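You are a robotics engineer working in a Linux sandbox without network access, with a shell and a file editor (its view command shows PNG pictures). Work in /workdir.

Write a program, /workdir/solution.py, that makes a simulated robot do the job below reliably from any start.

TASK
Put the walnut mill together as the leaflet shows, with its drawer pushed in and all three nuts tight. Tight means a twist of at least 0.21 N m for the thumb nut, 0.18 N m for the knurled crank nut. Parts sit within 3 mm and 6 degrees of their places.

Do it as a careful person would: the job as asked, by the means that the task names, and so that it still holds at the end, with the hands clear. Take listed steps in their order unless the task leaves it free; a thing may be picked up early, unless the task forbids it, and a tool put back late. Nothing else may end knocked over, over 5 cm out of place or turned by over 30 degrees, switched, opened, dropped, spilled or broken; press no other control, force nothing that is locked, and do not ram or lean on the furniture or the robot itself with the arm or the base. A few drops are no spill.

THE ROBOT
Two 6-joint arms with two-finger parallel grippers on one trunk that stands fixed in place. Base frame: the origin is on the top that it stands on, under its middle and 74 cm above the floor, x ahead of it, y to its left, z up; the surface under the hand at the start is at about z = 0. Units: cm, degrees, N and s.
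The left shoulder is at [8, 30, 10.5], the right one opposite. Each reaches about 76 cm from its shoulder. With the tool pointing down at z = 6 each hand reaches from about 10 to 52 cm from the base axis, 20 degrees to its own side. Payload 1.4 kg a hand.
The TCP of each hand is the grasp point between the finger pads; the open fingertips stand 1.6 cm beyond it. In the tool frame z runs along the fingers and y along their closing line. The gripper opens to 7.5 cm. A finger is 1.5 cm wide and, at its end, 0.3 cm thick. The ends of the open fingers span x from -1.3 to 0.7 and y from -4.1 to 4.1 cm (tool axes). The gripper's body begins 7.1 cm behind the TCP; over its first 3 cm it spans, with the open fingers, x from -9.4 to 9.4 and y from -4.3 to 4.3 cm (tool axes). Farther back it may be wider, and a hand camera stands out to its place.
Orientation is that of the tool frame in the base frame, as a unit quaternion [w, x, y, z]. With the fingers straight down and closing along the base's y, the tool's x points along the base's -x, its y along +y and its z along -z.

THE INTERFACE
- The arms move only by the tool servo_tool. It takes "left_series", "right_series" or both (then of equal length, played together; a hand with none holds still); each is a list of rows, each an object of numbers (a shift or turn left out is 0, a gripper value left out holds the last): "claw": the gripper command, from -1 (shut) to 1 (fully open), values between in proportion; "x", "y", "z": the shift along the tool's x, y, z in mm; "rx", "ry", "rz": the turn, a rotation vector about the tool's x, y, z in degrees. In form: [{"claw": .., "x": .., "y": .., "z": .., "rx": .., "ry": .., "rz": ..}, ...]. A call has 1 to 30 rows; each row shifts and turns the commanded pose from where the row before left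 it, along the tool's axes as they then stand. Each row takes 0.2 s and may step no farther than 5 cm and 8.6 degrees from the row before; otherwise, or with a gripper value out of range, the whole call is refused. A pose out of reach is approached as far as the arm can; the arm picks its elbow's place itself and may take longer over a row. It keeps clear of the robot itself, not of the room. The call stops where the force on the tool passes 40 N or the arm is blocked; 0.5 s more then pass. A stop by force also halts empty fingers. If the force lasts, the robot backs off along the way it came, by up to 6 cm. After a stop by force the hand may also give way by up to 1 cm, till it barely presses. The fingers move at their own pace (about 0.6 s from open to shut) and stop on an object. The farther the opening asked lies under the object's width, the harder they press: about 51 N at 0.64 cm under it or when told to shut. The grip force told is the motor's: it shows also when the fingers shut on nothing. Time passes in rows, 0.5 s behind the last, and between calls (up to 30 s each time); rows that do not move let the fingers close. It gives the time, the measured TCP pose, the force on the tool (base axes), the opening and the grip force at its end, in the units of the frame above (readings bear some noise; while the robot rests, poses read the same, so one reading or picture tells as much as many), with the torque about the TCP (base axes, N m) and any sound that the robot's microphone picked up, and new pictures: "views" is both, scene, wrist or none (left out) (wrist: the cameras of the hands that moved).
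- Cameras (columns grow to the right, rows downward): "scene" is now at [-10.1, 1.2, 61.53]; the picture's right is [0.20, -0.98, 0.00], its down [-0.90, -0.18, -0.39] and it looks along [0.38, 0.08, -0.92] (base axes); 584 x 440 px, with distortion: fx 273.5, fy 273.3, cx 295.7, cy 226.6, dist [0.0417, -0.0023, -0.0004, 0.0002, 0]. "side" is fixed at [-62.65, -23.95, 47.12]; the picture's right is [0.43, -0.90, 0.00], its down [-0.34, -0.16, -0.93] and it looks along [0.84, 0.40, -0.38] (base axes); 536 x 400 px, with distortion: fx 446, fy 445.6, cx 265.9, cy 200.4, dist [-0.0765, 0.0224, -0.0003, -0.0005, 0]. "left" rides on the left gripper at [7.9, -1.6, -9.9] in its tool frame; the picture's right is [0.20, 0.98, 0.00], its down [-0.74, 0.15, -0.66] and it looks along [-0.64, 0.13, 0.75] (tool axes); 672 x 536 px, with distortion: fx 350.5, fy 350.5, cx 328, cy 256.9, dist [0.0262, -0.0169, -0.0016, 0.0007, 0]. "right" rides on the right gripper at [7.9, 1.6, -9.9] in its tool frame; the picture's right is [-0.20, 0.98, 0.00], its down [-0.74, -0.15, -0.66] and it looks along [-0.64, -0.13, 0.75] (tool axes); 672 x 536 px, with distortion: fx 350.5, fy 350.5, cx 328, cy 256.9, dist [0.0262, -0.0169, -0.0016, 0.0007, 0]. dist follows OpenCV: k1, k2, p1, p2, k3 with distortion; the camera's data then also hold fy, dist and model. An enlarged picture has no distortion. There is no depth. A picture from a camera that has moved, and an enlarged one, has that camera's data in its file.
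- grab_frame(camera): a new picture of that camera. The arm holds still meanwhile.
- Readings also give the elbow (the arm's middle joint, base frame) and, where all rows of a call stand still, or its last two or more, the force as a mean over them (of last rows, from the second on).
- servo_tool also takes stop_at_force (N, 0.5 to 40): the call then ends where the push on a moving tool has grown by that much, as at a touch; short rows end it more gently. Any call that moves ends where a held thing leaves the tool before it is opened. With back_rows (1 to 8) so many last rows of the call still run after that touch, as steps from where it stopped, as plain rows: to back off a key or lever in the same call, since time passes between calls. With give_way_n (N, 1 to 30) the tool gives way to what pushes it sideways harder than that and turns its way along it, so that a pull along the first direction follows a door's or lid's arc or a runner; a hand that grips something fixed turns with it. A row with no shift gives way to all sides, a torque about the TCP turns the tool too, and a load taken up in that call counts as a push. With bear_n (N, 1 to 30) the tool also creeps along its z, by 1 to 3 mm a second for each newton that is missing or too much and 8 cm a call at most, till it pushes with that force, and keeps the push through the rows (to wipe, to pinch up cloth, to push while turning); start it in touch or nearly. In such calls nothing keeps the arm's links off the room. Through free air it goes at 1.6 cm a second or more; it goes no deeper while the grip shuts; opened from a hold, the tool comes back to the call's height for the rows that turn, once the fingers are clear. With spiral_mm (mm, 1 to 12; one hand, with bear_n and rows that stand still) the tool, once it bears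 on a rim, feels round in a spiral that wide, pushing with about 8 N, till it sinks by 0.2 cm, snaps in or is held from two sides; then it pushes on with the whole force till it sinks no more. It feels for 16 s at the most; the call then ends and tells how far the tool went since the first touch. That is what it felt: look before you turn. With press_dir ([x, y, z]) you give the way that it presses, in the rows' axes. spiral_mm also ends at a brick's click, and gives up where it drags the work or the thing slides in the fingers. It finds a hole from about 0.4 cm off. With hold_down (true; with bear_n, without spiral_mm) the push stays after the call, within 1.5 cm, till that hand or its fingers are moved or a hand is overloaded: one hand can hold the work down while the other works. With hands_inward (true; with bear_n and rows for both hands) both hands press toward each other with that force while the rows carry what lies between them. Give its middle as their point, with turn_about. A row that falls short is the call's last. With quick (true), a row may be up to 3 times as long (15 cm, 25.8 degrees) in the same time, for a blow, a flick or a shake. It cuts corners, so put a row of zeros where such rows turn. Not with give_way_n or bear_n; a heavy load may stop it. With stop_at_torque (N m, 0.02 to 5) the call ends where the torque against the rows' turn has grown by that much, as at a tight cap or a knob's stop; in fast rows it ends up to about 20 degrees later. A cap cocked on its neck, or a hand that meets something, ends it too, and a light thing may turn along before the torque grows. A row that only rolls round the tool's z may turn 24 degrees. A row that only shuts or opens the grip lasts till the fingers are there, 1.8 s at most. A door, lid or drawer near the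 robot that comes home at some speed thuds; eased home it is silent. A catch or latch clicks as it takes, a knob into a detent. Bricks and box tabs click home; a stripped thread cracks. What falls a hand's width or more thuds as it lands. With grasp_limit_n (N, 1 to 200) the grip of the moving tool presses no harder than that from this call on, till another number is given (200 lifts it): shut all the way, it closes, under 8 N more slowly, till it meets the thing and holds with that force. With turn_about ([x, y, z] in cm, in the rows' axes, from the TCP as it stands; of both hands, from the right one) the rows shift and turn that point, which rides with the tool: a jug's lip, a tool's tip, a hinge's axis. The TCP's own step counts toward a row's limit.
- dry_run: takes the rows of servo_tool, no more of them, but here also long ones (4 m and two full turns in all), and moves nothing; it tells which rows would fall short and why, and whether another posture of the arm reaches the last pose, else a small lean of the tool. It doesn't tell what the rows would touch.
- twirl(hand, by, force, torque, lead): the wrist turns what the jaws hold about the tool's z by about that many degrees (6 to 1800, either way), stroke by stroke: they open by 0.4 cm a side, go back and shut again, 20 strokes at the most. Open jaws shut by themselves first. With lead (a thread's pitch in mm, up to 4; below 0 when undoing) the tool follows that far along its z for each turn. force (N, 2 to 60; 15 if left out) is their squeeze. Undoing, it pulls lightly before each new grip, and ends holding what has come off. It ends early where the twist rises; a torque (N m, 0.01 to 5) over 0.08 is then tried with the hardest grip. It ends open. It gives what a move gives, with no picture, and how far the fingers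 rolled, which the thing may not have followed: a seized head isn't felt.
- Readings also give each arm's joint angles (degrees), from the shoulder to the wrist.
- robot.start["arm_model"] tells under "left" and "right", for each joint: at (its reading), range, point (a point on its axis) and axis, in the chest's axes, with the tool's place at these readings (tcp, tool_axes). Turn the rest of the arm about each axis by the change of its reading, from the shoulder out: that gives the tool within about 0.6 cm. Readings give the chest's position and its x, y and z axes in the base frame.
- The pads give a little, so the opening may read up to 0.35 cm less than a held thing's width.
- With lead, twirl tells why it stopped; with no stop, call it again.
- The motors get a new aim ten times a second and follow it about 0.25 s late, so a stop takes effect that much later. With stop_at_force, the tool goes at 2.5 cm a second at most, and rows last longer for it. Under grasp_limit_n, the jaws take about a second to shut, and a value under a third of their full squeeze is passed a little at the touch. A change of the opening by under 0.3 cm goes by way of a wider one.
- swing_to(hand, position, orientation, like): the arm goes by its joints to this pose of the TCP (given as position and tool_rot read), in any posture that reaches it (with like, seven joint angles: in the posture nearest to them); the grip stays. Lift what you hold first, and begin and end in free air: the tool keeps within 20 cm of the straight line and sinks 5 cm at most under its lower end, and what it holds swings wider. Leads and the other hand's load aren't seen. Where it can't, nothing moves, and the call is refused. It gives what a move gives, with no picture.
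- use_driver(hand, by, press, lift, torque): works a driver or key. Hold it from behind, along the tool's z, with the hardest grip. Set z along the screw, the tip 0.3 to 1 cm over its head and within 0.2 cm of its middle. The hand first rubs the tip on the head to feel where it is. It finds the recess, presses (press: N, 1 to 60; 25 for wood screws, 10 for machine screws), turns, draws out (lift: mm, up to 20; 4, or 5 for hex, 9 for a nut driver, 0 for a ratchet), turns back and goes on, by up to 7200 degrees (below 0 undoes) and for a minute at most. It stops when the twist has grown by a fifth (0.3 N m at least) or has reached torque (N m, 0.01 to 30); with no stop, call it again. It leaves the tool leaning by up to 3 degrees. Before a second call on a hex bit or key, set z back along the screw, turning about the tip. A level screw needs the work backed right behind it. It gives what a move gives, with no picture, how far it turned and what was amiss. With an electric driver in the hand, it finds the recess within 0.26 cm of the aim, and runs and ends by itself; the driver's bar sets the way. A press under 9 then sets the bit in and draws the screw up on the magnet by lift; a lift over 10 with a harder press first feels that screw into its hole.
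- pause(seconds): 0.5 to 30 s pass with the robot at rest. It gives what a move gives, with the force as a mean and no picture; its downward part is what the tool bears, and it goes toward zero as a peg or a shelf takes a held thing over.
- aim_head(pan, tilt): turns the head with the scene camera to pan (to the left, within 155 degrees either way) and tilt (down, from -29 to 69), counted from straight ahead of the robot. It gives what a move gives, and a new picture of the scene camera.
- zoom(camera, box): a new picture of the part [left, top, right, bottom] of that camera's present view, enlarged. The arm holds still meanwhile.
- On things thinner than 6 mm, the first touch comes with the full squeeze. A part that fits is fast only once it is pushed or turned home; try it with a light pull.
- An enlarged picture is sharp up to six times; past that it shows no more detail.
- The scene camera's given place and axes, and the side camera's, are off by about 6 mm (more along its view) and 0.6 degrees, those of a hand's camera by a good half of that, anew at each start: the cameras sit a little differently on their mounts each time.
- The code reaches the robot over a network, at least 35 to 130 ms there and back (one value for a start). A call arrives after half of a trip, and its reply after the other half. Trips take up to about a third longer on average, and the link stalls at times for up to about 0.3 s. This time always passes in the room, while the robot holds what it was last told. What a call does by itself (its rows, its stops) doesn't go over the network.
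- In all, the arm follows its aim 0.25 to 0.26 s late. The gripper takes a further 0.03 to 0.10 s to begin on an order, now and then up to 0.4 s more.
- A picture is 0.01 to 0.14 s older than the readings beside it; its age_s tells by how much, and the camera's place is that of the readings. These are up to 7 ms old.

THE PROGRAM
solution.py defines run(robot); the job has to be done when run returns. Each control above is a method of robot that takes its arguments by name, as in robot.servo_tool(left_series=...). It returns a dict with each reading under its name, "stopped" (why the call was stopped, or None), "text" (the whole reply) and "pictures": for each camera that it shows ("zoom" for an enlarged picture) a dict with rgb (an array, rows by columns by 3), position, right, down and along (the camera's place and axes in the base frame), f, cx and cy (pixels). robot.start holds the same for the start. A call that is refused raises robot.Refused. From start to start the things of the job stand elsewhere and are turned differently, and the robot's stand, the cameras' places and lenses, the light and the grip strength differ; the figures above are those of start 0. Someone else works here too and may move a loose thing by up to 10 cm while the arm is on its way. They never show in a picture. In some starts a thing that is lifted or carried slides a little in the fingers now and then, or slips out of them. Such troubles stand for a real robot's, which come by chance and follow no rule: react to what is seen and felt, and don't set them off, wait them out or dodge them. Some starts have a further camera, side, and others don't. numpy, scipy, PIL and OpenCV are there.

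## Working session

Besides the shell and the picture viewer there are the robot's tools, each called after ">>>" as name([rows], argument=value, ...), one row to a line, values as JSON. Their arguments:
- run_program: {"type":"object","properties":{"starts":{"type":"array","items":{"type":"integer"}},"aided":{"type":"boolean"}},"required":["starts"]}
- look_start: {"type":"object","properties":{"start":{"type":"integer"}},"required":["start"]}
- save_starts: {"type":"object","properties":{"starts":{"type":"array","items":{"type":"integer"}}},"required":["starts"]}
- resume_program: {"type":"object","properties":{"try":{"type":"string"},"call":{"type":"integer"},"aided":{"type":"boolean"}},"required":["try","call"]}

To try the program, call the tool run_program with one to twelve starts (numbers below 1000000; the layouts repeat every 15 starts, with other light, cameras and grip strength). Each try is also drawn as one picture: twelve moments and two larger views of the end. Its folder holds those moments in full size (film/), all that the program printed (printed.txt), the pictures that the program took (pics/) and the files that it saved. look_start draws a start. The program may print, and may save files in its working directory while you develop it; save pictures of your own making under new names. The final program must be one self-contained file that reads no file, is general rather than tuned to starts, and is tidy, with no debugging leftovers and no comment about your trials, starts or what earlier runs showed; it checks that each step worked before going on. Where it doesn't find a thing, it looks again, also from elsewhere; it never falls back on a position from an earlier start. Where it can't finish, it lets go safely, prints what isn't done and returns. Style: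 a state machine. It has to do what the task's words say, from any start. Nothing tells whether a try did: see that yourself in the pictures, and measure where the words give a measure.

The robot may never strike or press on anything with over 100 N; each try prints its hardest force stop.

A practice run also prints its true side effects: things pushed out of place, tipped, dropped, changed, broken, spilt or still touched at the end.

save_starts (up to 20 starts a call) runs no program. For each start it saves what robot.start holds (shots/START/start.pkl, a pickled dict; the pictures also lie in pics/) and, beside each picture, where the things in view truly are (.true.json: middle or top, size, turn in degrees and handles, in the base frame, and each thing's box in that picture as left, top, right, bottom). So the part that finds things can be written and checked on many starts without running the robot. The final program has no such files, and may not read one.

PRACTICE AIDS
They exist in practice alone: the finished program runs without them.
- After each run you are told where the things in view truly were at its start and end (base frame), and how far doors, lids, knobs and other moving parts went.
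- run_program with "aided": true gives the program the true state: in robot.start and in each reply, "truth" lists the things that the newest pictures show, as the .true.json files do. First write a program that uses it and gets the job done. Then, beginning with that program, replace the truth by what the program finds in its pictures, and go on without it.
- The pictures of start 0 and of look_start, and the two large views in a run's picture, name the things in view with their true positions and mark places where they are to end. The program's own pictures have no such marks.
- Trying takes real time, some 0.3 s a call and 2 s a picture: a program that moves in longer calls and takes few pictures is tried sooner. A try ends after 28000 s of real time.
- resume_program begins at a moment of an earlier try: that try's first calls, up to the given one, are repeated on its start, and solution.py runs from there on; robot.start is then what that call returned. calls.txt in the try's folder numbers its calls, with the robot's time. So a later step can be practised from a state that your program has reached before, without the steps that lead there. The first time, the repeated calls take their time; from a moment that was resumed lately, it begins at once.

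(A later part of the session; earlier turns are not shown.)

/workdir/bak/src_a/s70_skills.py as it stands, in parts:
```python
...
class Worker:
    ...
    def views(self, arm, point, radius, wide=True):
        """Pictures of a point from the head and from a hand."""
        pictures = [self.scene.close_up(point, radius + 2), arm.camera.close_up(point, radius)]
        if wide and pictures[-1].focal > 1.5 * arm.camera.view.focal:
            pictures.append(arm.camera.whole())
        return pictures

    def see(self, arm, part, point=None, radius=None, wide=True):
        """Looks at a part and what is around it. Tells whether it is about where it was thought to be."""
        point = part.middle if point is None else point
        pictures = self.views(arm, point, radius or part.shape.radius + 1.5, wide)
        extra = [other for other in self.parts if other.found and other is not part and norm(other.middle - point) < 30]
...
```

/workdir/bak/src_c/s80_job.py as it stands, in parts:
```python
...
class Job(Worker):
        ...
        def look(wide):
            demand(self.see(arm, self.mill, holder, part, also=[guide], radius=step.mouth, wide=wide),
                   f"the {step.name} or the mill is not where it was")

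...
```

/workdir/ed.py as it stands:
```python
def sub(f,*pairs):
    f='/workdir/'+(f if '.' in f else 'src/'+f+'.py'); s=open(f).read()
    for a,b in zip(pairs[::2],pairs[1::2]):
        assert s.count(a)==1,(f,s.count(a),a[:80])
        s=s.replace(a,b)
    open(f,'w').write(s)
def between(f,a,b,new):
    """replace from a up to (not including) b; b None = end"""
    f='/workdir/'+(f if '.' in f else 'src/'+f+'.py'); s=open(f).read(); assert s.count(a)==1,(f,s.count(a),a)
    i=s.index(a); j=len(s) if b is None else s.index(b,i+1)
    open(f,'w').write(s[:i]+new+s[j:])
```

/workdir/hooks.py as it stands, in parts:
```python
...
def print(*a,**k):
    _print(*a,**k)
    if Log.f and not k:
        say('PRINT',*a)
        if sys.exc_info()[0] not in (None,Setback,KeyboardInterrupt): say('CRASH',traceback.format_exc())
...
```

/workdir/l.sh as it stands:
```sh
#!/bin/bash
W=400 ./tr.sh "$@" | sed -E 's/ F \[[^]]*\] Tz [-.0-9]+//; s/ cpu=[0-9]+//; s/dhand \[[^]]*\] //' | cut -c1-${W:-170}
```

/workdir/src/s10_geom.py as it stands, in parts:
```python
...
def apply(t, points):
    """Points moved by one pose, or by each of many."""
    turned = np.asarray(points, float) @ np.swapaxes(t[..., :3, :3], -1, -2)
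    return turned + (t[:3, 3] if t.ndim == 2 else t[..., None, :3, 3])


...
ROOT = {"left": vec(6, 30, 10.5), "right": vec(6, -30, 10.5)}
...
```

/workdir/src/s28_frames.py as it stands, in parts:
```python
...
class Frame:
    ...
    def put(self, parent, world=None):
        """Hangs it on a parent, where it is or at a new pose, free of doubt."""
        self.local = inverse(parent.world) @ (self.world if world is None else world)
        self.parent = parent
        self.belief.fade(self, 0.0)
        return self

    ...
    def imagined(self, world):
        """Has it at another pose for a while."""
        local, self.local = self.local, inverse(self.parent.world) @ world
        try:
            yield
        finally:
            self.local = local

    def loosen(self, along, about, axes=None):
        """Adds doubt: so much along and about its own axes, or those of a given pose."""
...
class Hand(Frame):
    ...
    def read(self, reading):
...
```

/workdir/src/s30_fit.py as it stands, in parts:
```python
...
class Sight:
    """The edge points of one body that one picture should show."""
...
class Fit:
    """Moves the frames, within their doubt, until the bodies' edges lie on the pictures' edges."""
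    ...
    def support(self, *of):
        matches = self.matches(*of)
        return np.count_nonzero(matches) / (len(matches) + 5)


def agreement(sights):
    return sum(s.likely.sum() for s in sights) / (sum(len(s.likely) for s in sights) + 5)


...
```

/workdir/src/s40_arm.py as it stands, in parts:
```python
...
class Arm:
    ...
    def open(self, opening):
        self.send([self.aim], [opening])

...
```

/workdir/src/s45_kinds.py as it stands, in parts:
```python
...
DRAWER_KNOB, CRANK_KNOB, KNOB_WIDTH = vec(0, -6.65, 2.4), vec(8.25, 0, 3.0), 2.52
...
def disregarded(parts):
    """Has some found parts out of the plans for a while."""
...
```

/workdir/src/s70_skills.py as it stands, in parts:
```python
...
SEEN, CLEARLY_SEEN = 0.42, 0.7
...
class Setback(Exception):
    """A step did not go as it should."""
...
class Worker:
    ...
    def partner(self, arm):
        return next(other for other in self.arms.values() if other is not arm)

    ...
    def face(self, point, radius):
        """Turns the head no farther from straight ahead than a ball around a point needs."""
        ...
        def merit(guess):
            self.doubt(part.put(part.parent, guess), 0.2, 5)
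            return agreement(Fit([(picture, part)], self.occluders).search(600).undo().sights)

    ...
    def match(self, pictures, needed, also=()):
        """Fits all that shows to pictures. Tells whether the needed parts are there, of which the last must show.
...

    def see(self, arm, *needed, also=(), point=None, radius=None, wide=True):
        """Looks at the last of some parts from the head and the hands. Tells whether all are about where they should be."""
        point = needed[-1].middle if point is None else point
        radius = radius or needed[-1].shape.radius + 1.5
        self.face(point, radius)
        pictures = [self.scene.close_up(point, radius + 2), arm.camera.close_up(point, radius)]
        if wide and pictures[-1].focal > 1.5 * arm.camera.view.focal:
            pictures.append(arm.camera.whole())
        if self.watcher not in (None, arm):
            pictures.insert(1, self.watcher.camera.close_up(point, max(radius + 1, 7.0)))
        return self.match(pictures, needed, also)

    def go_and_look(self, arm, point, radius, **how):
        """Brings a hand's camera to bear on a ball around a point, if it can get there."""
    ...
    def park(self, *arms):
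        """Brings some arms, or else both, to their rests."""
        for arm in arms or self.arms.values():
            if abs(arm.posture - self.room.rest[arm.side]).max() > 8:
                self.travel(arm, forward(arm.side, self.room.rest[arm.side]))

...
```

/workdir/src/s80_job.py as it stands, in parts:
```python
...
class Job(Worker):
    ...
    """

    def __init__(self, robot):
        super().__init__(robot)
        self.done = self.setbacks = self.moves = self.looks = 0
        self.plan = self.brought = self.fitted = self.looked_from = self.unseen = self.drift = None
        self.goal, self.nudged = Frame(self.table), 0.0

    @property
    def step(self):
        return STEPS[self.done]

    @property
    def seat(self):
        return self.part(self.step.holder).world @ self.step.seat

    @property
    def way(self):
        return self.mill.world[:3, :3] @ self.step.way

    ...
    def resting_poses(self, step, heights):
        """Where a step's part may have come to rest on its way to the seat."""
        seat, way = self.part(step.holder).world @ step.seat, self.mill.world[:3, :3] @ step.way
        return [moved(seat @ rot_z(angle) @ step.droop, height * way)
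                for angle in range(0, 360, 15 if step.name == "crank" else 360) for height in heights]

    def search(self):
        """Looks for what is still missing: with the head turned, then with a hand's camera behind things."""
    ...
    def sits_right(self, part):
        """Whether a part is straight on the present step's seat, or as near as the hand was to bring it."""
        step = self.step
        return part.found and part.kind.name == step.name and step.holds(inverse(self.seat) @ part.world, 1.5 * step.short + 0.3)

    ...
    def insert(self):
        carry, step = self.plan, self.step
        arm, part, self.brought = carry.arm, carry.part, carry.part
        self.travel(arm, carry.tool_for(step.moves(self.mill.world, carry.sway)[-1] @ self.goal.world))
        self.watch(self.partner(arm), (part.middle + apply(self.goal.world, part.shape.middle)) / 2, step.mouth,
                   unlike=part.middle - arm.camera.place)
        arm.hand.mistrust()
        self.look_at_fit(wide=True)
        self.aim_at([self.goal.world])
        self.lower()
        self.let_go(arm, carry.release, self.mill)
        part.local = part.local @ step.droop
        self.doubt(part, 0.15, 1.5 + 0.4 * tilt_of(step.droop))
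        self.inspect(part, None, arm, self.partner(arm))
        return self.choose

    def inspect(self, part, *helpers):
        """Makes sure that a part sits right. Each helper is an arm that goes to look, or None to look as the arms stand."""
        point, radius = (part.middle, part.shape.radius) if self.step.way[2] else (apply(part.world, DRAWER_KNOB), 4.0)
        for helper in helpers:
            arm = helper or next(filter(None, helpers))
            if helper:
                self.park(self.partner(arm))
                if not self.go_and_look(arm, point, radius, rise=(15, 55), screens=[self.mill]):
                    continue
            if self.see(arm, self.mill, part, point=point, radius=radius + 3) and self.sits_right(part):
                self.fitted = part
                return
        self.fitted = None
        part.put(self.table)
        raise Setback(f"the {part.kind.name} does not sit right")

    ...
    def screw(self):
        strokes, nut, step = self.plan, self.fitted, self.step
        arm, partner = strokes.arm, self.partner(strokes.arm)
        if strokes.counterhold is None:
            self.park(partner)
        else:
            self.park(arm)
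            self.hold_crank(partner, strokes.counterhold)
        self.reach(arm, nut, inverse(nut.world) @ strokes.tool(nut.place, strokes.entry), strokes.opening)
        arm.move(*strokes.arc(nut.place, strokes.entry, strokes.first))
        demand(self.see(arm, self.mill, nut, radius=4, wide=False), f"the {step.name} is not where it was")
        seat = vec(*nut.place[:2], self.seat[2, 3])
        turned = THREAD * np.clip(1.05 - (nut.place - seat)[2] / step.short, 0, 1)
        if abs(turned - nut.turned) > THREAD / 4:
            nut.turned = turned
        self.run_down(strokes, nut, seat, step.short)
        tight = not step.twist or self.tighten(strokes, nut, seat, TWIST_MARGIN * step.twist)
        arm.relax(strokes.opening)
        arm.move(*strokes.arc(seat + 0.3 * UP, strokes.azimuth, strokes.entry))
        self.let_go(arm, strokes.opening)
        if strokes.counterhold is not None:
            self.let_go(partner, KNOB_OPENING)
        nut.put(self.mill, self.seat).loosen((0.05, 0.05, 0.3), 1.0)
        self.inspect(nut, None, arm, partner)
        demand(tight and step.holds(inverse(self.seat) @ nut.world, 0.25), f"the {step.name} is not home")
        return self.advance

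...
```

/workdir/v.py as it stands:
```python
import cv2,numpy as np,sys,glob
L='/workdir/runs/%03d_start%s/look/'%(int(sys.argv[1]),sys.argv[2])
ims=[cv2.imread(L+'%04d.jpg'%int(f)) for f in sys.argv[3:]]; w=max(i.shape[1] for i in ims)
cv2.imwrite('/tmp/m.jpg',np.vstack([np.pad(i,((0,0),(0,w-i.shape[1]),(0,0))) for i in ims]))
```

```bash
cd /workdir && cat > /tmp/e.py <<'EOF'
from ed import *
sub('s70_skills','''    def see(self, arm, *needed, also=(), point=None, radius=None, wide=True):
        """Looks at the last of some parts from the head and the hands. Tells whether all are about where they should be."""
        point = needed[-1].middle if point is None else point
        radius = radius or needed[-1].shape.radius + 1.5
        self.face(point, radius)
''','''    def pictures_of(self, arm, point, radius, wide=True):
        """Pictures of a ball around a point, from the head and the hands."""
        self.face(point, radius)
''','''        return self.match(pictures, needed, also)
''','''        return pictures

    def see(self, arm, *needed, also=(), radius=None, wide=True):
        """Looks at the last of some parts. Tells whether all are about where they should be."""
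        return self.match(self.pictures_of(arm, needed[-1].middle, radius or needed[-1].shape.radius + 1.5, wide), needed, also)
''')
s=open('src/s80_job.py').read()
a=s.index('    def inspect(self, part, *helpers):'); b=s.index('    @property\n    def way_left')
s=s[:a]+'''    def views_of(self, part, place, arms):
        """Pictures of what shows of a part at a place on the mill, from one arm after another that can go and look."""
        point, radius = (part.shape.middle, part.shape.radius) if self.step.way[2] else (DRAWER_KNOB, 4.0)
        for arm in arms:
            self.park(self.partner(arm))
            if self.go_and_look(arm, apply(place, point), radius, rise=(15, 55), screens=[self.mill]):
                yield self.pictures_of(arm, apply(place, point), radius + 3)

    def inspect(self, arm, part):
        """Makes sure that a part which an arm has just left sits right."""
        near = self.pictures_of(arm, part.middle, part.shape.radius + 3)
        for pictures in chain([near], self.views_of(part, part.world, (arm, self.partner(arm)))):
            if self.match(pictures, [self.mill, part]) and self.sits_right(part):
                self.fitted = part
                return
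        self.reject(part)

    def reject(self, part):
        self.fitted = None
        part.put(self.table)
        raise Setback(f"the {part.kind.name} does not sit right")

    def check(self):
        """Finds how far a part that is pushed or screwed home has got, in pictures that would show it on its seat."""
        part, missed = self.fitted, False
        for pictures in self.views_of(part, self.seat, sorted(self.arms.values(), key=lambda arm: -ROOT[arm.side] @ self.way)):
            with disregarded([part]), part.imagined(self.seat):
                if not self.match(pictures, [self.mill]) or len(Sight(pictures[1], part, self.occluders).points) < 70:
                    continue
            if self.gauge(pictures, part):
                return self.choose
            missed = True
        return self.reject(part) if missed else self.choose

    def gauge(self, pictures, part):
        """Slides a part along its way to where it fits some pictures best. Tells whether it shows there."""
        first, expected, merits = part.world, self.stands_out, []
        for guess in self.resting_poses(self.step, np.arange(0, 1.5 * self.step.short, 0.7)):
            part.put(self.mill, guess).loosen(0.06 + 0.15 * abs(self.step.way), 0.7)
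            fit = Fit([(picture, part) for picture in pictures], self.occluders).search(600)
            if fit.support() > SEEN:
                merits.append((agreement(fit.sights) - min(0.08 * abs(self.stands_out - expected), 0.12), part.world))
        part.put(self.mill, max(merits, key=lambda merit: merit[0])[1] if merits else first).loosen(0.06, 0.7)
        return bool(merits)

'''+s[b:]
open('src/s80_job.py','w').write(s)
sub('s80_job','self.inspect(part, None, arm, self.partner(arm))','self.inspect(arm, part)','self.inspect(nut, None, arm, partner)','self.inspect(arm, nut)')
EOF
PYTHONPATH=. python3 /tmp/e.py; grep -n "import" src/s10_geom.py; grep -n "point=" src/s*.py
for s in 90 95 100; do echo == $s; ./l.sh 37 $s 'STATE (choose|fetch|set_down|insert|unload).*bridge|PRINT|LOOK.*bridge|FIND bridge' | head -42; done
```

```text
1:import math
2:from collections import namedtuple
3:from contextlib import contextmanager, suppress
4:from functools import cached_property
5:from itertools import product
7:import cv2
8:import numpy as np
9:from scipy import ndimage
10:from scipy.optimize import least_squares
11:from scipy.sparse.csgraph import dijkstra
12:from scipy.spatial import ConvexHull
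13:from scipy.spatial.distance import cdist
14:from scipy.spatial.transform import Rotation
src/s20_shapes.py:96:            a = np.linspace(0, 2 * math.pi, max(12, round(2 * math.pi * r / EDGE_STEP)), endpoint=False)
src/s20_shapes.py:134:        a = np.linspace(0, 2 * math.pi, 36 if creased else 8, endpoint=False)[:, None]
src/s70_skills.py:253:    def settle(self, arm, goal, point=PAD, within=0.1):
== 90
31 FIND bridge True pre 1.21 ['1.23/0.85 e0.8 T0'] [15.68 -20.37 .5]
103 PRINT fetch: the drawer is not where it was
235 PRINT set_down: the right arm finds no clear way
353 STATE choose bridge t=854 mem=501 
353 STATE fetch bridge t=861 mem=501 bridge right cost 11.8 final False w 3.0 pad [-2.5 . .95] q [28. -10. 140. 55. -3. 34.] -> [25. -6. 136. 50. 5. -96.]
358 LOOK True 1 bridge=0.94 .9/0.9/0.9 dlocal [.02 -.02 .01 .02 -.07 -.25] 
361 LOOK True 1 bridge=0.93 .9/1.0 dlocal [.02 -.01 . -.04 -.03 .13] 
367 LOOK True 1 bridge=0.91 .9/0.9 dlocal [-.01 .05 -.38 .15 8.03 -.17] 
367 STATE set_down bridge t=887 mem=501 
370 LOOK True 1 bridge=0.86 base=0.43 .9/0.8 dlocal [-.04 .01 -.09 .1 .62 .06] 
373 LOOK True 1 bridge=0.88 .9/0.9 dlocal [.01 -.01 .01 .11 .2 .09] 
379 LOOK True 7 bridge=0.87 .6/0.9 dlocal [.13 .25 1. -.2 180. -.] 
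379 STATE choose bridge t=910 mem=501 
379 PRINT choose: the hands find no way to fit the bridge
397 STATE choose bridge t=944 mem=526 
397 PRINT choose: the hands find no way to fit the bridge
408 FIND bridge True pre 1.15 ['1.07/0.83 e17.2 T0'] [30.26 -27.98 .5]
414 STATE choose bridge t=972 mem=527 
414 STATE fetch bridge t=973 mem=527 bridge right cost 5.4 final True w 3.0 pad [4.2 . .95] q [28. -6. 136. 49. 30. 87.] -> [59. 13. 80. 57. 5. 9.]
418 LOOK True 1 bridge=0.88 .6/1.0/0.9 dlocal [-.01 -.01 -.01 .05 -. -.08] 
421 LOOK True 1 bridge=0.89 .7/0.9 dlocal [-. -. . -.07 .01 -.16] 
426 LOOK True 1 bridge=0.90 .8/0.9 dlocal [-.08 -.09 -.06 -.32 .06 -.71] 
426 STATE insert bridge t=990 mem=527 
435 LOOK True 1 bridge=0.93 base=0.83 .9/0.9/1.0/0.9 dlocal [.09 -.01 .04 .12 -.14 -.03] 
442 LOOK True 1 bridge=0.95 base=0.85 .9/0.9/0.9 dlocal [.02 . . -.11 -.11 -.05] 
451 LOOK True 1 bridge=0.94 base=0.86 .9/0.9/0.9 dlocal [.02 . -. -.01 -.07 .01] 
460 LOOK True 1 bridge=0.95 base=0.84 1.0/0.9/0.9 dlocal [-.01 -.01 -.01 -.43 .03 -.03] 
473 LOOK True 1 bridge=0.96 base=0.86 .9/1.0/1.0/0.9 dlocal [.01 .08 -.01 .26 -.66 -.17] 
473 STATE choose bridge t=1058 mem=527 
490 PRINT fetch: the bushing is not in the hand
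757 PRINT fetch: the thumb nut is not where it was
784 PRINT fetch: the thumb nut is not where it was
811 PRINT fetch: the thumb nut is not where it was
1071 PRINT fetch: the fingers met something beside the crank
1367 PRINT The mill is put together.
== 95
31 FIND bridge True pre 1.31 ['1.33/0.97 e1.2 T0'] [9.92 -18.98 .49]
270 STATE choose bridge t=591 mem=463 
270 STATE fetch bridge t=596 mem=463 bridge right cost 12.7 final False w 3.0 pad [4.2 -. .95] q [91. -1. 133. 58. 3. -18.] -> [84. 35. 86. 68. 6. -36.]
275 LOOK True 1 bridge=0.93 .9/0.9/0.9 dlocal [.01 . . .02 -.01 .35] 
278 LOOK True 1 bridge=0.90 .9/0.9 dlocal [. -.02 . . -. -.2] 
284 LOOK True 1 bridge=0.90 base=0.71 .9/0.9 dlocal [.09 -.03 -.55 -4.51 -6.86 -.44] 
284 STATE set_down bridge t=617 mem=463 
288 LOOK True 1 bridge=0.98 base=0.50 1.0/1.0 dlocal [-.01 .02 .01 1.46 -.3 -.01] 
291 LOOK True 1 bridge=0.86 base=0.48 .8/0.9 dlocal [.01 .01 -. .7 -.05 .02] 
297 LOOK True 7 bridge=0.97 1.0/1.0 dlocal [-.08 .2 1. .63 180. .] 
297 STATE choose bridge t=641 mem=463 
297 PRINT choose: the hands find no way to fit the bridge
314 STATE choose bridge t=672 mem=493 
314 PRINT choose: the hands find no way to fit the bridge
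325 FIND bridge True pre 1.19 ['1.19/0.95 e19.6 T0'] [16.14 .19 .51]
331 STATE choose bridge t=703 mem=546 
331 STATE fetch bridge t=704 mem=546 bridge left cost 2.3 final True w 3.0 pad [. -. .95] q [-73. -3. 136. 18. -6. -11.] -> [-35. -19. 110. 62. -13. -24.]
336 LOOK True 4 bridge=0.45 .3/0.4/0.5 dlocal [-.52 -2.53 .01 -.04 .15 .2] 
339 LOOK True 4 bridge=0.49 .3/0.5 dlocal [-.02 -.05 -. -.01 -.03 .25] 
344 LOOK True 4 bridge=0.49 .3/0.6 dlocal [-.07 .02 .02 .37 .1 -.16] 
344 STATE insert bridge t=728 mem=546 
352 LOOK True 7 bridge=0.00 .0/0.0/0.0/0.0 dlocal [.07 .01 .02 .2 -.34 .03] 
361 LOOK True 7 bridge=0.00 .0/0.0/0.0 dlocal [.03 -.01 .01 -1.15 -.23 .08] 
369 LOOK True 4 bridge=0.50 .5/0.4/0.6 dlocal [.01 -.01 -.03 -.86 .11 -.08] 
386 LOOK True 4 bridge=0.49 .5/0.4/0.5 dlocal [.03 . .03 -.09 .09 .03] 
407 LOOK True 7 bridge=0.00 .0/0.0/0.0 dlocal [.02 -. .01 -.04 .34 .13] 
428 LOOK True 4 bridge=0.49 .5/0.5/0.5 dlocal [-.01 .01 -.01 -.09 .25 -.06] 
445 PRINT insert: the bridge does not go on
445 STATE unload bridge t=971 mem=546 
449 LOOK True 4 bridge=0.49 .5/0.5/0.5 dlocal [-. .01 .04 .22 .37 -.] 
452 STATE set_down bridge t=992 mem=546 
455 LOOK True 4 bridge=0.44 .3/0.5 dlocal [-.09 -.01 -.05 .06 .09 -.03] 
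458 LOOK True 4 bridge=0.44 .2/0.6 dlocal [. -.01 -.03 .05 -.28 .01] 
464 LOOK True 7 bridge=0.47 .4/0.5 dlocal [-.17 -.02 . . . -.26] 
482 STATE choose bridge t=1042 mem=547 
482 STATE fetch bridge t=1046 mem=547 bridge right cost 17.2 final False w 3.0 pad [-4.2 -. .95] q [68. 1. 128. 37. -5. -21.] -> [79. -14. 141. 44. 11. 48.]
486 LOOK False 4 bridge=0.44 .5/0.4/0.4 dlocal [. -. . . . -.] 
486 PRINT fetch: the bridge is not where it was
498 FIND bridge True pre 1.33 ['1.35/0.97 e24.8 T0'] [16.04 5.74 .55]
504 STATE choose bridge t=1082 mem=547 
504 STATE fetch bridge t=1084 mem=547 bridge left cost 9.8 final True w 3.0 pad [-4.2 . .95] q [-68. -2. 132. 26. 9. 20.] -> [-29. -7. 99. 64. -9. -19.]
508 LOOK True 1 bridge=0.95 base=0.51 .9/1.0 dlocal [.01 . .01 -.06 -.22 .09] 
== 100
31 FIND bridge True pre 1.32 ['1.36/0.98 e0.3 T0'] [4.16 -13.93 .5]
352 STATE choose bridge t=735 mem=473 
352 STATE fetch bridge t=828 mem=473 bridge right cost 19.6 final False w 3.0 pad [-4.2 . .95] q [76. -7. 136. 51. -. 39.] -> [64. 31. 89. 60. . 94.]
357 LOOK True 1 bridge=0.98 1.0/1.0 dlocal [.03 .01 . -.06 . -.04] 
360 LOOK True 1 bridge=0.98 1.0/1.0 dlocal [-. .01 . -.03 -.01 -.02] 
365 LOOK True 1 bridge=0.91 .9/0.9 dlocal [.03 -.03 -.03 .12 -.03 -.16] 
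365 STATE set_down bridge t=858 mem=473 
369 LOOK True 1 bridge=0.98 base=0.79 1.0/1.0 dlocal [-. . .01 .32 -.32 .02] 
372 LOOK True 1 bridge=0.87 base=0.80 .8/0.9 dlocal [-.01 . -. .14 -.01 -.03] 
379 LOOK True 7 bridge=0.96 1.0/1.0 dlocal [.02 -.18 1. .33 180. .] 
379 STATE choose bridge t=883 mem=473 
379 PRINT choose: the hands find no way to fit the bridge
396 STATE choose bridge t=916 mem=496 
396 PRINT choose: the hands find no way to fit the bridge
408 FIND bridge True pre 1.16 ['1.20/0.97 e26.9 T0'] [16.09 10.16 .49]
414 STATE choose bridge t=954 mem=549 
414 STATE fetch bridge t=1054 mem=549 bridge left cost 12.8 final True w 3.0 pad [4.2 . .95] q [-64. -14. 144. 25. -16. -31.] -> [-9. -4. 97. 76. -28. -68.]
418 LOOK True 1 bridge=0.92 base=0.78 .9/1.0 dlocal [-. -.01 -. .05 .03 .] 
421 LOOK True 1 bridge=0.93 base=0.76 .9/0.9 dlocal [.01 -.01 -. .06 -.02 .02] 
432 LOOK True 1 bridge=0.95 base=0.79 .9/1.0 dlocal [.3 -.01 .01 -.23 -.11 .47] 
432 STATE insert bridge t=1088 mem=549 
439 LOOK True 4 bridge=0.00 .0/0.0/0.0 dlocal [-.01 -.01 .03 -.13 .1 -.14] 
446 LOOK True 1 bridge=0.93 base=0.83 .9/0.9/0.9 dlocal [-.02 .01 -.01 .49 .03 .06] 
453 LOOK True 4 bridge=0.00 .0/0.0/0.0 dlocal [-.01 .01 . .26 -.01 -.02] 
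461 LOOK True 1 bridge=0.89 base=0.80 .8/0.9/0.9 dlocal [-.01 -.01 . -.11 .08 .04] 
469 LOOK True 1 bridge=0.92 base=0.85 .9/0.9/0.9 dlocal [-. .03 .07 .9 .77 -.39] 
469 STATE choose bridge t=1154 mem=549 
1104 PRINT The mill is put together.
```

```bash
cd /workdir && sed -i 's/^from itertools import product/from itertools import chain, product/' src/s10_geom.py && cat > /tmp/a.py <<'EOF'
import re,glob,collections,numpy as np
S=collections.defaultdict(list)
for f in sorted(glob.glob('/workdir/runs/03[3-7]*/trace.txt')):
    st=''
    for l in open(f):
        m=re.match(r'(\d+) STATE (\w+)',l)
        if m: st=m[2]
        m=re.match(r'(\d+)\s+LOOK True \d+ ([a-z ]+)=([.\d]+)',l)
        if m and float(m[3])>0: S[m[2]].append((float(m[3]),f.split('/')[3][1:].replace('_start',':'),m[1],st))
for k,v in S.items():
    v.sort(); print(k,len(v),np.percentile([x[0] for x in v],[1,5,25,50]).round(2),' '.join(f'{a}@{b}:{c}{d[:3]}' for a,b,c,d in v[:16]))
EOF
python3 /tmp/a.py; ./l.sh 37 90 'STATE|PRINT|LOOK|FIND' 745 850;  ./l.sh 37 90 '.' 1060 1072; ./l.sh 37 90 'STATE|PRINT|LOOK|FIND' 215 262
```

```text
base 178 [0.6  0.66 0.77 0.8 ] 0.56@37:93:276sea 0.58@37:91:1244sea 0.6@36:69:144sea 0.6@36:75:871sea 0.61@37:90:532sea 0.63@37:93:406sea 0.64@36:69:138sea 0.64@37:93:395sea 0.66@36:69:746ins 0.66@37:93:412sea 0.67@37:91:1348sea 0.67@37:93:349sea 0.67@37:93:460sea 0.68@37:91:1113sea 0.69@37:91:1117sea 0.69@37:91:1295sea
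drawer 170 [0.56 0.61 0.68 0.72] 0.49@37:93:210che 0.55@35:62:76fet 0.56@37:93:184ins 0.57@37:100:193che 0.58@35:62:94ins 0.59@37:99:126che 0.61@35:62:104ins 0.61@35:62:81fet 0.61@35:62:89ins 0.61@36:75:127ins 0.61@37:93:232fet 0.62@35:62:73fet 0.62@36:69:882che 0.62@36:75:134che 0.62@37:92:88fet 0.63@35:60:137ins
thumb n 259 [0.56 0.61 0.73 0.79] 0.48@36:77:762fet 0.48@36:77:770ins 0.56@36:77:545fet 0.56@36:77:573ins 0.56@36:77:775ins 0.57@36:77:548fet 0.57@36:77:817fet 0.6@36:77:708ins 0.6@37:99:578scr 0.61@36:77:568ins 0.61@36:77:622fet 0.61@36:77:640ins 0.61@36:77:695fet 0.61@36:77:713ins 0.62@36:77:559fet 0.62@36:77:648ins
burr ri 124 [0.59 0.66 0.74 0.8 ] 0.5@36:69:93ins 0.58@35:62:179fet 0.62@35:62:182fet 0.63@36:77:76fet 0.65@35:62:239ins 0.65@37:99:171ins 0.66@35:60:242ins 0.67@35:62:189fet 0.67@36:75:161fet 0.68@36:75:229fet 0.69@35:62:130fet 0.69@35:62:217ins 0.69@36:66:208fet 0.69@36:77:73fet 0.7@35:62:198ins 0.7@37:95:148set
spindle 121 [0.59 0.63 0.69 0.73] 0.5@36:77:137fet 0.59@37:90:227fet 0.6@36:77:194ins 0.6@37:92:280fet 0.6@37:94:287ins 0.62@37:90:242set 0.63@36:77:187ins 0.64@35:62:265fet 0.64@36:66:349fet 0.64@36:75:281set 0.64@36:77:125set 0.64@36:77:180ins 0.64@37:90:245set 0.64@37:92:297set 0.65@36:66:274fet 0.65@36:77:116set
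hopper 78 [0.73 0.78 0.81 0.84] 0.71@36:77:250ins 0.73@37:99:238fet 0.74@37:92:403ins 0.76@37:94:306fet 0.78@36:66:393fet 0.78@37:100:352ins 0.78@37:94:309fet 0.78@37:94:315fet 0.78@37:99:263ins 0.79@36:77:221fet 0.79@37:100:301fet 0.79@37:94:340ins 0.8@36:77:237ins 0.8@37:92:390ins 0.8@37:94:331ins 0.8@37:99:246ins
bridge 140 [0.44 0.49 0.88 0.91] 0.44@37:95:455set 0.44@37:95:458set 0.45@37:95:336fet 0.47@37:95:464set 0.49@37:95:339fet 0.49@37:95:344fet 0.49@37:95:386ins 0.49@37:95:428ins 0.49@37:95:449unl 0.5@37:95:369ins 0.72@37:99:268fet 0.77@37:99:271fet 0.78@36:69:373fet 0.81@36:69:341fet 0.81@36:69:344fet 0.83@37:92:452ins
bushing 96 [0.54 0.55 0.71 0.76] 0.53@36:77:414fet 0.54@37:94:418ins 0.55@36:66:574fet 0.55@36:66:580fet 0.55@37:94:423ins 0.55@37:94:432ins 0.6@37:90:584fet 0.62@37:94:410fet 0.63@36:75:571fet 0.63@36:75:579ins 0.63@37:90:592fet 0.64@36:77:409fet 0.65@37:94:404fet 0.65@37:99:366ins 0.66@36:77:427ins 0.66@37:95:582ins
crank 134 [0.57 0.61 0.65 0.71] 0.5@37:95:923fet 0.57@37:95:928set 0.57@37:95:931set 0.59@36:77:890fet 0.6@37:99:771ins 0.61@36:77:927ins 0.61@37:90:1128fet 0.61@37:91:794fet 0.61@37:95:1023scr 0.61@37:95:967ins 0.61@37:99:748ins 0.62@37:92:850ins 0.62@37:95:961ins 0.62@37:99:759ins 0.63@37:100:870fet 0.63@37:100:880fet
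crank n 51 [0.52 0.66 0.76 0.81] 0.45@36:75:944fet 0.59@37:93:122set 0.66@37:93:101fet 0.67@37:93:73fet 0.7@37:99:779fet 0.71@37:93:104fet 0.72@36:77:936fet 0.74@37:91:834fet 0.74@37:93:113set 0.75@37:94:835fet 0.76@37:100:978scr 0.76@37:92:881fet 0.76@37:99:955scr 0.77@36:66:768fet 0.77@37:90:1359scr 0.78@36:66:771fet
750 LOOK True 1 thumb n=0.87 base=0.84 .9/0.8/0.8 dlocal [-.04 -. .03 -.21 -.24 .] 
750 STATE advance thumb nut t=1753 mem=527 
750 STATE choose thumb nut t=1753 mem=527 
750 STATE fetch thumb nut t=1758 mem=527 thumb nut right cost 5.8 final True w 2.96 pad [-. . 1.1] q [39. -. 141. -5. -4. -3.] -> [60. 22. 72. 43. 15. 16.]
754 LOOK True 1 thumb n=0.74 base=0.80 .7/0.7/0.7 dlocal [.01 . .01 .01 -.04 -.12] 
757 LOOK False 4 thumb n=0.00 .0/0.0 dlocal [. -. -. -. . .01] 
757 PRINT fetch: the thumb nut is not where it was
757 STATE recover thumb nut t=1772 mem=527 
759 STATE survey thumb nut t=1776 mem=527 
770 STATE search thumb nut t=1792 mem=527 
776 STATE choose thumb nut t=1801 mem=527 
776 STATE fetch thumb nut t=1810 mem=527 thumb nut left cost 8.3 final True w 2.96 pad [-. -. 1.1] q [-64. 42. 76. 61. -44. -88.] -> [-19. -9. 105. 53. 34. 43.]
781 LOOK True 1 thumb n=0.73 base=0.59 .6/0.7/0.7 dlocal [.01 -.01 -. -.01 -.01 -.06] 
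784 LOOK False 4 thumb n=0.00 .0/0.0 dlocal [. . -. . -. -.] 
784 PRINT fetch: the thumb nut is not where it was
784 STATE recover thumb nut t=1829 mem=527 
786 STATE survey thumb nut t=1832 mem=527 
798 FIND thumb nut True pre 1.03 ['1.06/0.87 e0.2 T0'] [33.68 -6. .7]
798 STATE search thumb nut t=1851 mem=527 
804 STATE choose thumb nut t=1862 mem=527 
804 STATE fetch thumb nut t=1874 mem=527 thumb nut right cost 9.5 final True w 2.96 pad [. . 1.1] q [40. -1. 141. -5. -3. -3.] -> [60. 22. 72. 43. 15. 16.]
808 LOOK True 1 thumb n=0.73 base=0.81 .7/0.7/0.7 dlocal [.02 .01 -.01 -.03 .03 .29] 
811 LOOK False 4 thumb n=0.00 .0/0.0 dlocal [. . -. -. . .01] 
811 PRINT fetch: the thumb nut is not where it was
811 STATE recover thumb nut t=1892 mem=527 
813 STATE survey thumb nut t=1894 mem=527 
825 FIND thumb nut True pre .96 ['1.00/0.86 e0.2 T0'] [33.7 -5.99 .7]
825 STATE search thumb nut t=1912 mem=529 
831 STATE choose thumb nut t=1919 mem=529 
831 STATE fetch thumb nut t=1934 mem=529 thumb nut right cost 9.8 final True w 2.96 pad [-. . 1.1] q [28. 26. 100. 58. -40. -96.] -> [58. 26. 64. 50. 6. 7.]
836 LOOK True 1 thumb n=0.87 base=0.78 .8/0.9/0.8 dlocal [-.04 . .03 -.05 .01 5.64] 
839 LOOK True 1 thumb n=0.79 base=0.76 .8/0.8 dlocal [.02 -.01 -.01 .05 .02 .29] 
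847 LOOK True 1 thumb n=0.71 base=0.76 .7/0.7 dlocal [-.05 -.06 .01 -.3 -.04 -.01] 
847 STATE insert thumb nut t=1964 mem=529 
1061 LOOK True 1 thumb n=0.86 base=0.69 .9/0.7/0.9 dlocal [-.01 -.11 .09 -.34 -.56 .01] 
1061 STATE advance thumb nut t=2492 mem=529 
1061 STATE choose crank t=2492 mem=529 
1061 STATE fetch crank t=2501 mem=529 crank left cost 7.9 final True w 2.52 pad [8.25 -. 3.] q [-81. 27. 95. 59. 45. 92.] -> [-31. 6. 83. 55. 28. 32.]
1062 move<travel r 21 pad [33.03 -39.76 35.18] lag [.11 .07 -.24] w 4.58 
1064 move<travel l 56 pad [4.96 -8.39 9.47] lag [.02 -.16 .93] w 4.03 
1066 LOOK True 1 crank=0.81 .9/0.7 dlocal [-. . . . .03 -.08] 
1067 move<reach l 6 pad [3.11 -8.57 4.81] lag [-.14 -.1 .13] w 4.03 
1069 LOOK True 1 crank=0.71 .7/0.7 dlocal [. -.01 . -.01 .02 -.05] 
1070 !! left hand out of reach, approached as far as the arm can: row 1 (row 1: the arm would meet the robot's body; short by .9 cm and .0 degrees)
1071 move<reach l 3 pad [3.17 -8.37 4.75] lag [.05 .02 .04] w 4.03 
1071 PRINT fetch: the fingers met something beside the crank
1071 STATE recover crank t=2524 mem=529 
1072 relax<let_go l 4 pad [3.21 -8.39 4.73] lag [.04 -.02 -.02] w 5.52 
221 LOOK True 1 burr ri=0.79 base=0.77 .9/0.8/0.7/0.7 dlocal [.07 -.03 -.04 .58 -.03 .21] 
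221 STATE choose burr ring t=473 mem=472 
221 STATE advance burr ring t=473 mem=472 
221 STATE choose spindle t=473 mem=472 
221 STATE fetch spindle t=543 mem=472 spindle right cost 14.8 final False w 1.2 pad [-. . 9.] q [126. -4. 133. 44. 1. -18.] -> [66. 11. 116. 48. 4. 36.]
227 LOOK True 4 spindle=0.59 .0/0.6/0.6 dlocal [.23 -.04 -.03 .08 -.2 .83] 
230 LOOK True 7 spindle=0.67 .0/0.7 dlocal [-.04 .04 .03 .2 .24 19.83] 
235 LOOK True 1 spindle=0.72 .0/0.7 dlocal [-.05 .05 -.06 -.12 -.15 .99] 
235 STATE set_down spindle t=582 mem=472 
235 PRINT set_down: the right arm finds no clear way
235 STATE recover spindle t=599 mem=472 
235 STATE unload spindle t=599 mem=472 
238 LOOK True 1 spindle=0.71 .0/0.7 dlocal [-.01 .01 -.01 .01 .03 .41] 
238 STATE set_down spindle t=610 mem=472 
242 LOOK True 4 spindle=0.62 .7/0.5 dlocal [-.19 .12 .05 .78 1.66 .51] 
245 LOOK True 4 spindle=0.64 .8/0.6 dlocal [-.05 . .01 .02 .22 .43] 
251 LOOK True 13 spindle=0.69 .7/0.6 dlocal [-.16 -.03 .16 .77 .63 11.97] 
251 STATE recover spindle t=654 mem=472 
251 STATE survey spindle t=654 mem=472 
262 STATE search spindle t=673 mem=501 
```

```bash
cd /workdir && python3 v.py 37 90 754 757 784; ./l.sh 37 90 '.' 230 243; cat src/s40_arm.py
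```

```text
230 LOOK True 7 spindle=0.67 .0/0.7 dlocal [-.04 .04 .03 .2 .24 19.83] 
231 move<reach r 3 pad [-5.85 -11. 1.01] lag [-.05 -.05 .02] w 3.81 
232 shut<grasp r 2 pad [-5.8 -11.01 1.] lag [.05 -.01 -.01] w 1.1 
233 move<fetch r 6 pad [-5.69 -11.02 5.35] lag [.11 -. -.67] w 1.12 off [-37.36 -7.42 4.21] rot [-2.35 -27.72 109.78]
235 LOOK True 1 spindle=0.72 .0/0.7 dlocal [-.05 .05 -.06 -.12 -.15 .99] 
235 STATE set_down spindle t=582 mem=472 
235 PRINT set_down: the right arm finds no clear way
235 STATE recover spindle t=599 mem=472 
235 STATE unload spindle t=599 mem=472 
236 relax<unload r 4 pad [-5.63 -11.06 5.41] lag [.03 -.04 .05] w 1.12 off [-37.37 -7.45 4.28] rot [-.45 -5.43 113.54]
238 LOOK True 1 spindle=0.71 .0/0.7 dlocal [-.01 .01 -.01 .01 .03 .41] 
238 STATE set_down spindle t=610 mem=472 
240 move<travel r 57 pad [32.85 -24.3 6.31] lag [-.33 .26 .17] w 1.14 off [-.27 .3 5.2] rot [-.73 1.2 .24]
242 LOOK True 4 spindle=0.62 .7/0.5 dlocal [-.19 .12 .05 .78 1.66 .51] 
243 move<set_down r 5 pad [33.3 -24.6 2.87] lag [.11 .02 .31] w 1.14 off [.1 .01 1.78] rot [.17 .18 -.09]


# ----------------------------------------------------------------------------
# The robot: its cameras, and its arms with their rough shapes.
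# ----------------------------------------------------------------------------

FULL_OPENING, LONGEST_ROW, MOST_SAG = 7.5, vec(4.95, 8.55), vec(1.6, 3.5)
JOINT_STIFFNESS = vec(140, 140, 140, 17.5, 17.5, 17.5)  # N cm for each degree
PAD = vec(-0.25, 0, 1.05)
# A finger's sections: z, its x at the straight and the sloping edge, its y at the inner and the outer face.
FINGER_SECTIONS = np.array([(-6.3, 0.43, -7.5, 0.43, 2.97), (-0.96, 0.46, -3.09, 0.07, 0.75), (1.6, 0.46, -0.7, 0, 0.28)])


def finger_shape(sign):
    rims = [[(x0, sign * y0, z), (x1, sign * y0, z), (x1, sign * y1, z), (x0, sign * y1, z)]
            for z, x0, x1, y0, y1 in FINGER_SECTIONS]
    return Shape(Prism(*rims[:2]), Prism(*rims[1:]), vague=[box(9, 9, (-9, -4.6)), box((-9, -4.5), 9, 9)])


def finger_balls():
    """Points on both shut fingers, each with the room it should keep: x, y, z, radius, side."""
    out = []
    for z, count in ((1.6, 3), (0.9, 3), (0.1, 4), (-0.96, 4), (-2.1, 5), (-3.4, 5), (-4.8, 5), (-6.3, 5)):
        x0, x1, y0, y1 = (np.interp(z, FINGER_SECTIONS[:, 0], column) for column in FINGER_SECTIONS.T[1:])
        out += [(x, sign * y, z, 0.09 * (1.6 - z) + 0.09 * max(-1 - z, 0), sign)
                for x in np.linspace(x0, x1, count) for y in (y0, y1) for sign in (1, -1)]
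    return np.array(out)


def ball_rows(*rows):
    """Spheres in rows of (link, first centre, last centre, radius, count): x, y, z, radius, link."""
    return np.array([(*centre, radius, link) for link, first, last, radius, count in rows
                     for centre in np.linspace(first, last, count)])


def arm_balls(side):
    lens = vec(8.6, -1.7 if side == "left" else 1.7, -10.8)
    return ball_rows(
        (0, (0, 0, -7.5), (1.5, 0, 0.5), 4.9, 3), (1, (0, 0, 5), (0, 0, 18), 3.9, 5),
        (1, (0, 0, 22), (0, 0, 26.4), 5.2, 2), (2, (0.5, 0, 5), (5, 0, 5.5), 5.4, 2), (2, (10, 0, 6), (19, 0, 6), 3.3, 4),
        (3, (0, 0, 0), (0, 0, 0), 4.6, 1), (3, (3, 0, -3.5), (6.5, 0, -7.4), 3.7, 3), (4, (0, 0, 0), (3, 0, 0), 3.5, 2),
        (5, (0, 0, -2), (0, 0, -6), 3.4, 3),
        *[(6, (x, -4.2, -8.2), (x, 4.2, -8.2), 1.6, 5) for x in (-8.3, -5.6, -2.9, -0.2)],
        (6, (-0.5, 0, -11), lens - (2.5, 0, 0), 1.2, 4), (6, lens, lens, 2.2, 1))


FINGERS = {sign: finger_shape(sign) for sign in (1, -1)}
FINGER_BALLS = finger_balls()
ARM_BALLS = {side: arm_balls(side) for side in SIDES}
POLE_ENDS, POLE_RADIUS = (vec(0, 0, 11), vec(-17, 0, 53)), 2.3
POLE_BALLS = ball_rows((0, UP, 4 * UP, 5.6, 2), (0, 8.5 * UP, 8.5 * UP, 4.2, 1), (0, *POLE_ENDS, POLE_RADIUS, 17))
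MOUNTS = Shape(*[box(3.8, 10.2, (0, 0.5), at=shift(*root[:2])) for root in ROOT.values()],
               *[rod(4.0, 0, 14, at=shift(*root[:2])) for root in ROOT.values()])
MOUNT_ROOM = (4.1, 10.1, 7.1)  # Nothing fits over an arm's mounting plate up to this height.


def ball_centres(side, q):
    """The arm's spheres in one or many postures."""
    balls = ARM_BALLS[side]
    return np.concatenate([apply(frame, balls[balls[:, 4] == k, :3]) for k, frame in enumerate(links(side, q))], -2)


def camera_pose(shot):
    u, _, v = np.linalg.svd(np.array([shot["right"], shot["down"], shot["along"]], float).T)
    return pose(u @ v, shot["position"])


class Camera(Frame):
    def __init__(self, robot, name, mount, local):
        super().__init__(mount, local)
        self.robot, self.name = robot, name
        self.view = self.develop(robot.start["pictures"][name])

    def develop(self, shot):
        rgb, centre = np.asarray(shot["rgb"]), (shot["cx"], shot["cy"])
        if "dist" not in shot:
            return Picture(rgb, shot["f"], centre, self)
        lens, ideal = (np.array([[shot["f"], 0, centre[0]], [0, f, centre[1]], [0, 0, 1]]) for f in (shot["fy"], shot["f"]))
        rgb, filled = (cv2.undistort(image, lens, np.array(shot["dist"], float), None, ideal)
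                       for image in (rgb, np.full(rgb.shape[:2], 255, np.uint8)))
        picture = Picture(rgb, shot["f"], centre, self)
        picture.masked = cv2.dilate((filled < 255).astype(np.uint8), np.ones((9, 9), np.uint8))
        return picture

    def whole(self):
        return self.develop(self.robot.grab_frame(camera=self.name)["pictures"][self.name])

    def enlarged(self, low, high):
        part = [int(v) for v in (*np.maximum(low, 0), *np.minimum(high, self.view.size))]
        return self.develop(self.robot.zoom(camera=self.name, box=part)["pictures"]["zoom"])

    def panorama(self):
        """The whole view at three times its size, pieced together from enlarged pictures."""
        whole = self.whole()
        out = Picture(cv2.resize(whole.rgb, None, fx=3, fy=3), 3 * whole.focal, 3 * whole.centre + 1, self)
        out.masked = cv2.resize(whole.masked, None, fx=3, fy=3)
        for cell in np.array(list(product(range(3), repeat=2))):
            tile = self.enlarged(whole.size * cell / 3 - 3, whole.size * (cell + 1) / 3 + 3)
            scale = out.focal / tile.focal
            warp = np.c_[scale * np.eye(2), out.centre - scale * tile.centre]
            rgb = cv2.warpAffine(tile.rgb, warp, out.size, flags=cv2.INTER_CUBIC, borderMode=cv2.BORDER_REPLICATE)
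            inside = cv2.warpAffine(1 - tile.masked, warp, out.size, flags=cv2.INTER_NEAREST) > 0
            gain = np.median((out.rgb[inside] + 1.0) / (rgb[inside] + 1.0), 0)
            out.rgb[inside], out.masked[inside] = np.minimum(rgb[inside] * gain, 255), 0
        return out

    def close_up(self, point, radius):
        """An enlarged picture of a ball around a point, or the whole view if that is as good."""
        pixel, depth = self.view.project(point)
        size = self.view.size
        half = size * max(radius * self.view.focal / depth / size[1], 1 / 12)
        if half[0] > 0.42 * size[0]:
            return self.whole()
        middle = np.clip(pixel, half, size - half)
        return self.enlarged(middle - half, middle + half)


class Arm:
    """One arm. Its poses are true ones, but for told, the motors' last order, and aim, the reading that it should give."""

    def __init__(self, robot, side, base):
        self.robot, self.side = robot, side
        self.aim = self.told = read_tool(robot.start, side)
        self.hand = Hand(side, base, self.aim)
        self.camera = Camera(robot, side, self.hand, inverse(self.aim) @ camera_pose(robot.start["pictures"][side]))
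        self.camera.loosen((0.2, 0.2, 0.4), 0.25)
        self.fingers = {sign: Body(shape, self.hand) for sign, shape in FINGERS.items()}
        self.bulk = Body(None, base)
        self.held = None
        self.note(robot.start)

    def note(self, reply):
        self.reply = reply
        self.hand.read(read_tool(reply, self.side))
        self.width = reply[self.side + "_gripper_width"]
        for sign, finger in self.fingers.items():
            finger.local = shift(y=sign * self.width / 2)
        self.bulk.shape = Balls(ball_centres(self.side, self.posture), ARM_BALLS[self.side][:, 3])

    @property
    def posture(self):
        return solve(self.side, self.hand.world)

    @property
    def pad(self):
        return apply(self.hand.world, PAD)

    @property
    def gripping(self):
        """Whether fingers that were told to shut have something between them."""
        return self.width > 0.1

    @property
    def lag(self):
        """How far the pads stay off their aim; contact shows in it, as the joints are soft."""
        return apply(self.hand.reading, PAD) - apply(self.aim, PAD)

    @property
    def twist(self):
        """The torque against a clockwise turn about the vertical through the pads, with the joints' friction in it."""
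        lever = (self.hand.place - self.pad) / 100
        return (self.reply[self.side + "_torque"] + np.cross(lever, self.reply[self.side + "_ft_force"]))[2]

    def order_for(self, aim):
        return within_reach(self.side, pose(aim @ inverse(self.aim) @ self.told, (aim + self.told - self.aim)[:3, 3]))

    def pushing(self, tool, point, force):
        """The pose to aim for so that the soft joints, held at a tool pose, put a force on a point."""
        q = solve(self.side, tool)
        wrench = np.r_[np.degrees(force), np.cross(point - tool[:3, 3], force)]
        return forward(self.side, q + wrench @ jacobian(self.side, q) / JOINT_STIFFNESS)

    def send(self, aims, openings=(), **options):
        """Goes to each aim in turn, with the opening of the same number. Tells whether it went through."""
        orders, rows = [self.told, *map(self.order_for, aims)], []
        longest = LONGEST_ROW * (3 if options.get("quick") else 1)
        for a, b, opening in zip(orders, orders[1:], [*openings, *[None] * len(aims)]):
            count = 1 + int(max(gap(a, b) / longest))
            rows += [row_between(blend(a, b, k / count), blend(a, b, (k + 1) / count)) for k in range(count)]
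            if opening is not None:
                rows[-1]["claw"] = float(np.clip(2 * opening / FULL_OPENING - 1, -1, 1))
        for first in range(0, len(rows), 30):
            self.note(self.robot.servo_tool(**{self.side + "_series": rows[first:first + 30]}, **options))
            if self.reply["stopped"] or "short" in self.reply["text"]:
                self.take_up_order()
                return False
        self.aim, self.told = aims[-1], orders[-1]
        return True

    def take_up_order(self):
        """After a call that ended early, the motors' order is unknown: orders the pose at which the arm stands."""
        self.aim = self.told = within_reach(self.side, self.hand.reading)
        x, y, z, w = Rotation.from_matrix(self.told[:3, :3]).as_quat().tolist()
        with suppress(self.robot.Refused):
            self.note(self.robot.swing_to(hand=self.side, position=self.told[:3, 3].tolist(), orientation=[w, x, y, z],
                                          like=list(self.reply[self.side + "_joint angles"])))

    def allow_for_sag(self):
        """Puts the lag down to weight and friction, as far as these can go, so that later orders make up for it."""
        self.aim = blend(self.told, self.hand.reading, 1 / max(1, *gap(self.told, self.hand.reading) / MOST_SAG))

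    def aims_along(self, poses, step=4.0):
        aims = [self.aim]
        for goal in map(self.hand.reading_for, poses):
            start = aims[-1]
            distance, angle = gap(start, goal)
            count = max(1, math.ceil(max(distance / step, angle / 8.0)))
            aims += [blend(start, goal, (k + 1) / count) for k in range(count)]
        return aims[1:]

    def press(self, *poses, step=0.25, **options):
        """Moves through poses where the hand or its load may touch something."""
        return self.send(self.aims_along(poses, step), **options)

    def move(self, *poses, step=1.5, within=1.1, **options):
        """Moves through poses in free air and eases out. Tells whether it arrived."""
        aims = self.aims_along(poses, step)
        before = aims[-2] if len(aims) > 1 else self.aim
        if gap(before, aims[-1])[0] > 0.4:
            aims[-1:-1] = [blend(before, aims[-1], share) for share in (0.6, 0.9)]
        arrived, most = self.send(aims, **options), within + 0.8 * bool(self.held)
        if arrived and norm(self.lag) > 0.5 * most:
            self.send([self.aim] * 3)
        if not arrived or norm(self.lag) > most:
            return False
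        self.allow_for_sag()
        return True

    def relax(self, opening=None):
        """Stops pushing, then sets the fingers."""
        self.send([blend(self.aim, self.hand.reading, share) for share in (1 / 3, 2 / 3, 1, 1)], [None] * 3 + [opening])

    def open(self, opening):
        self.send([self.aim], [opening])

    def shut(self, force=200):
        self.send([self.aim] * 2, [0.0], grasp_limit_n=force)
```

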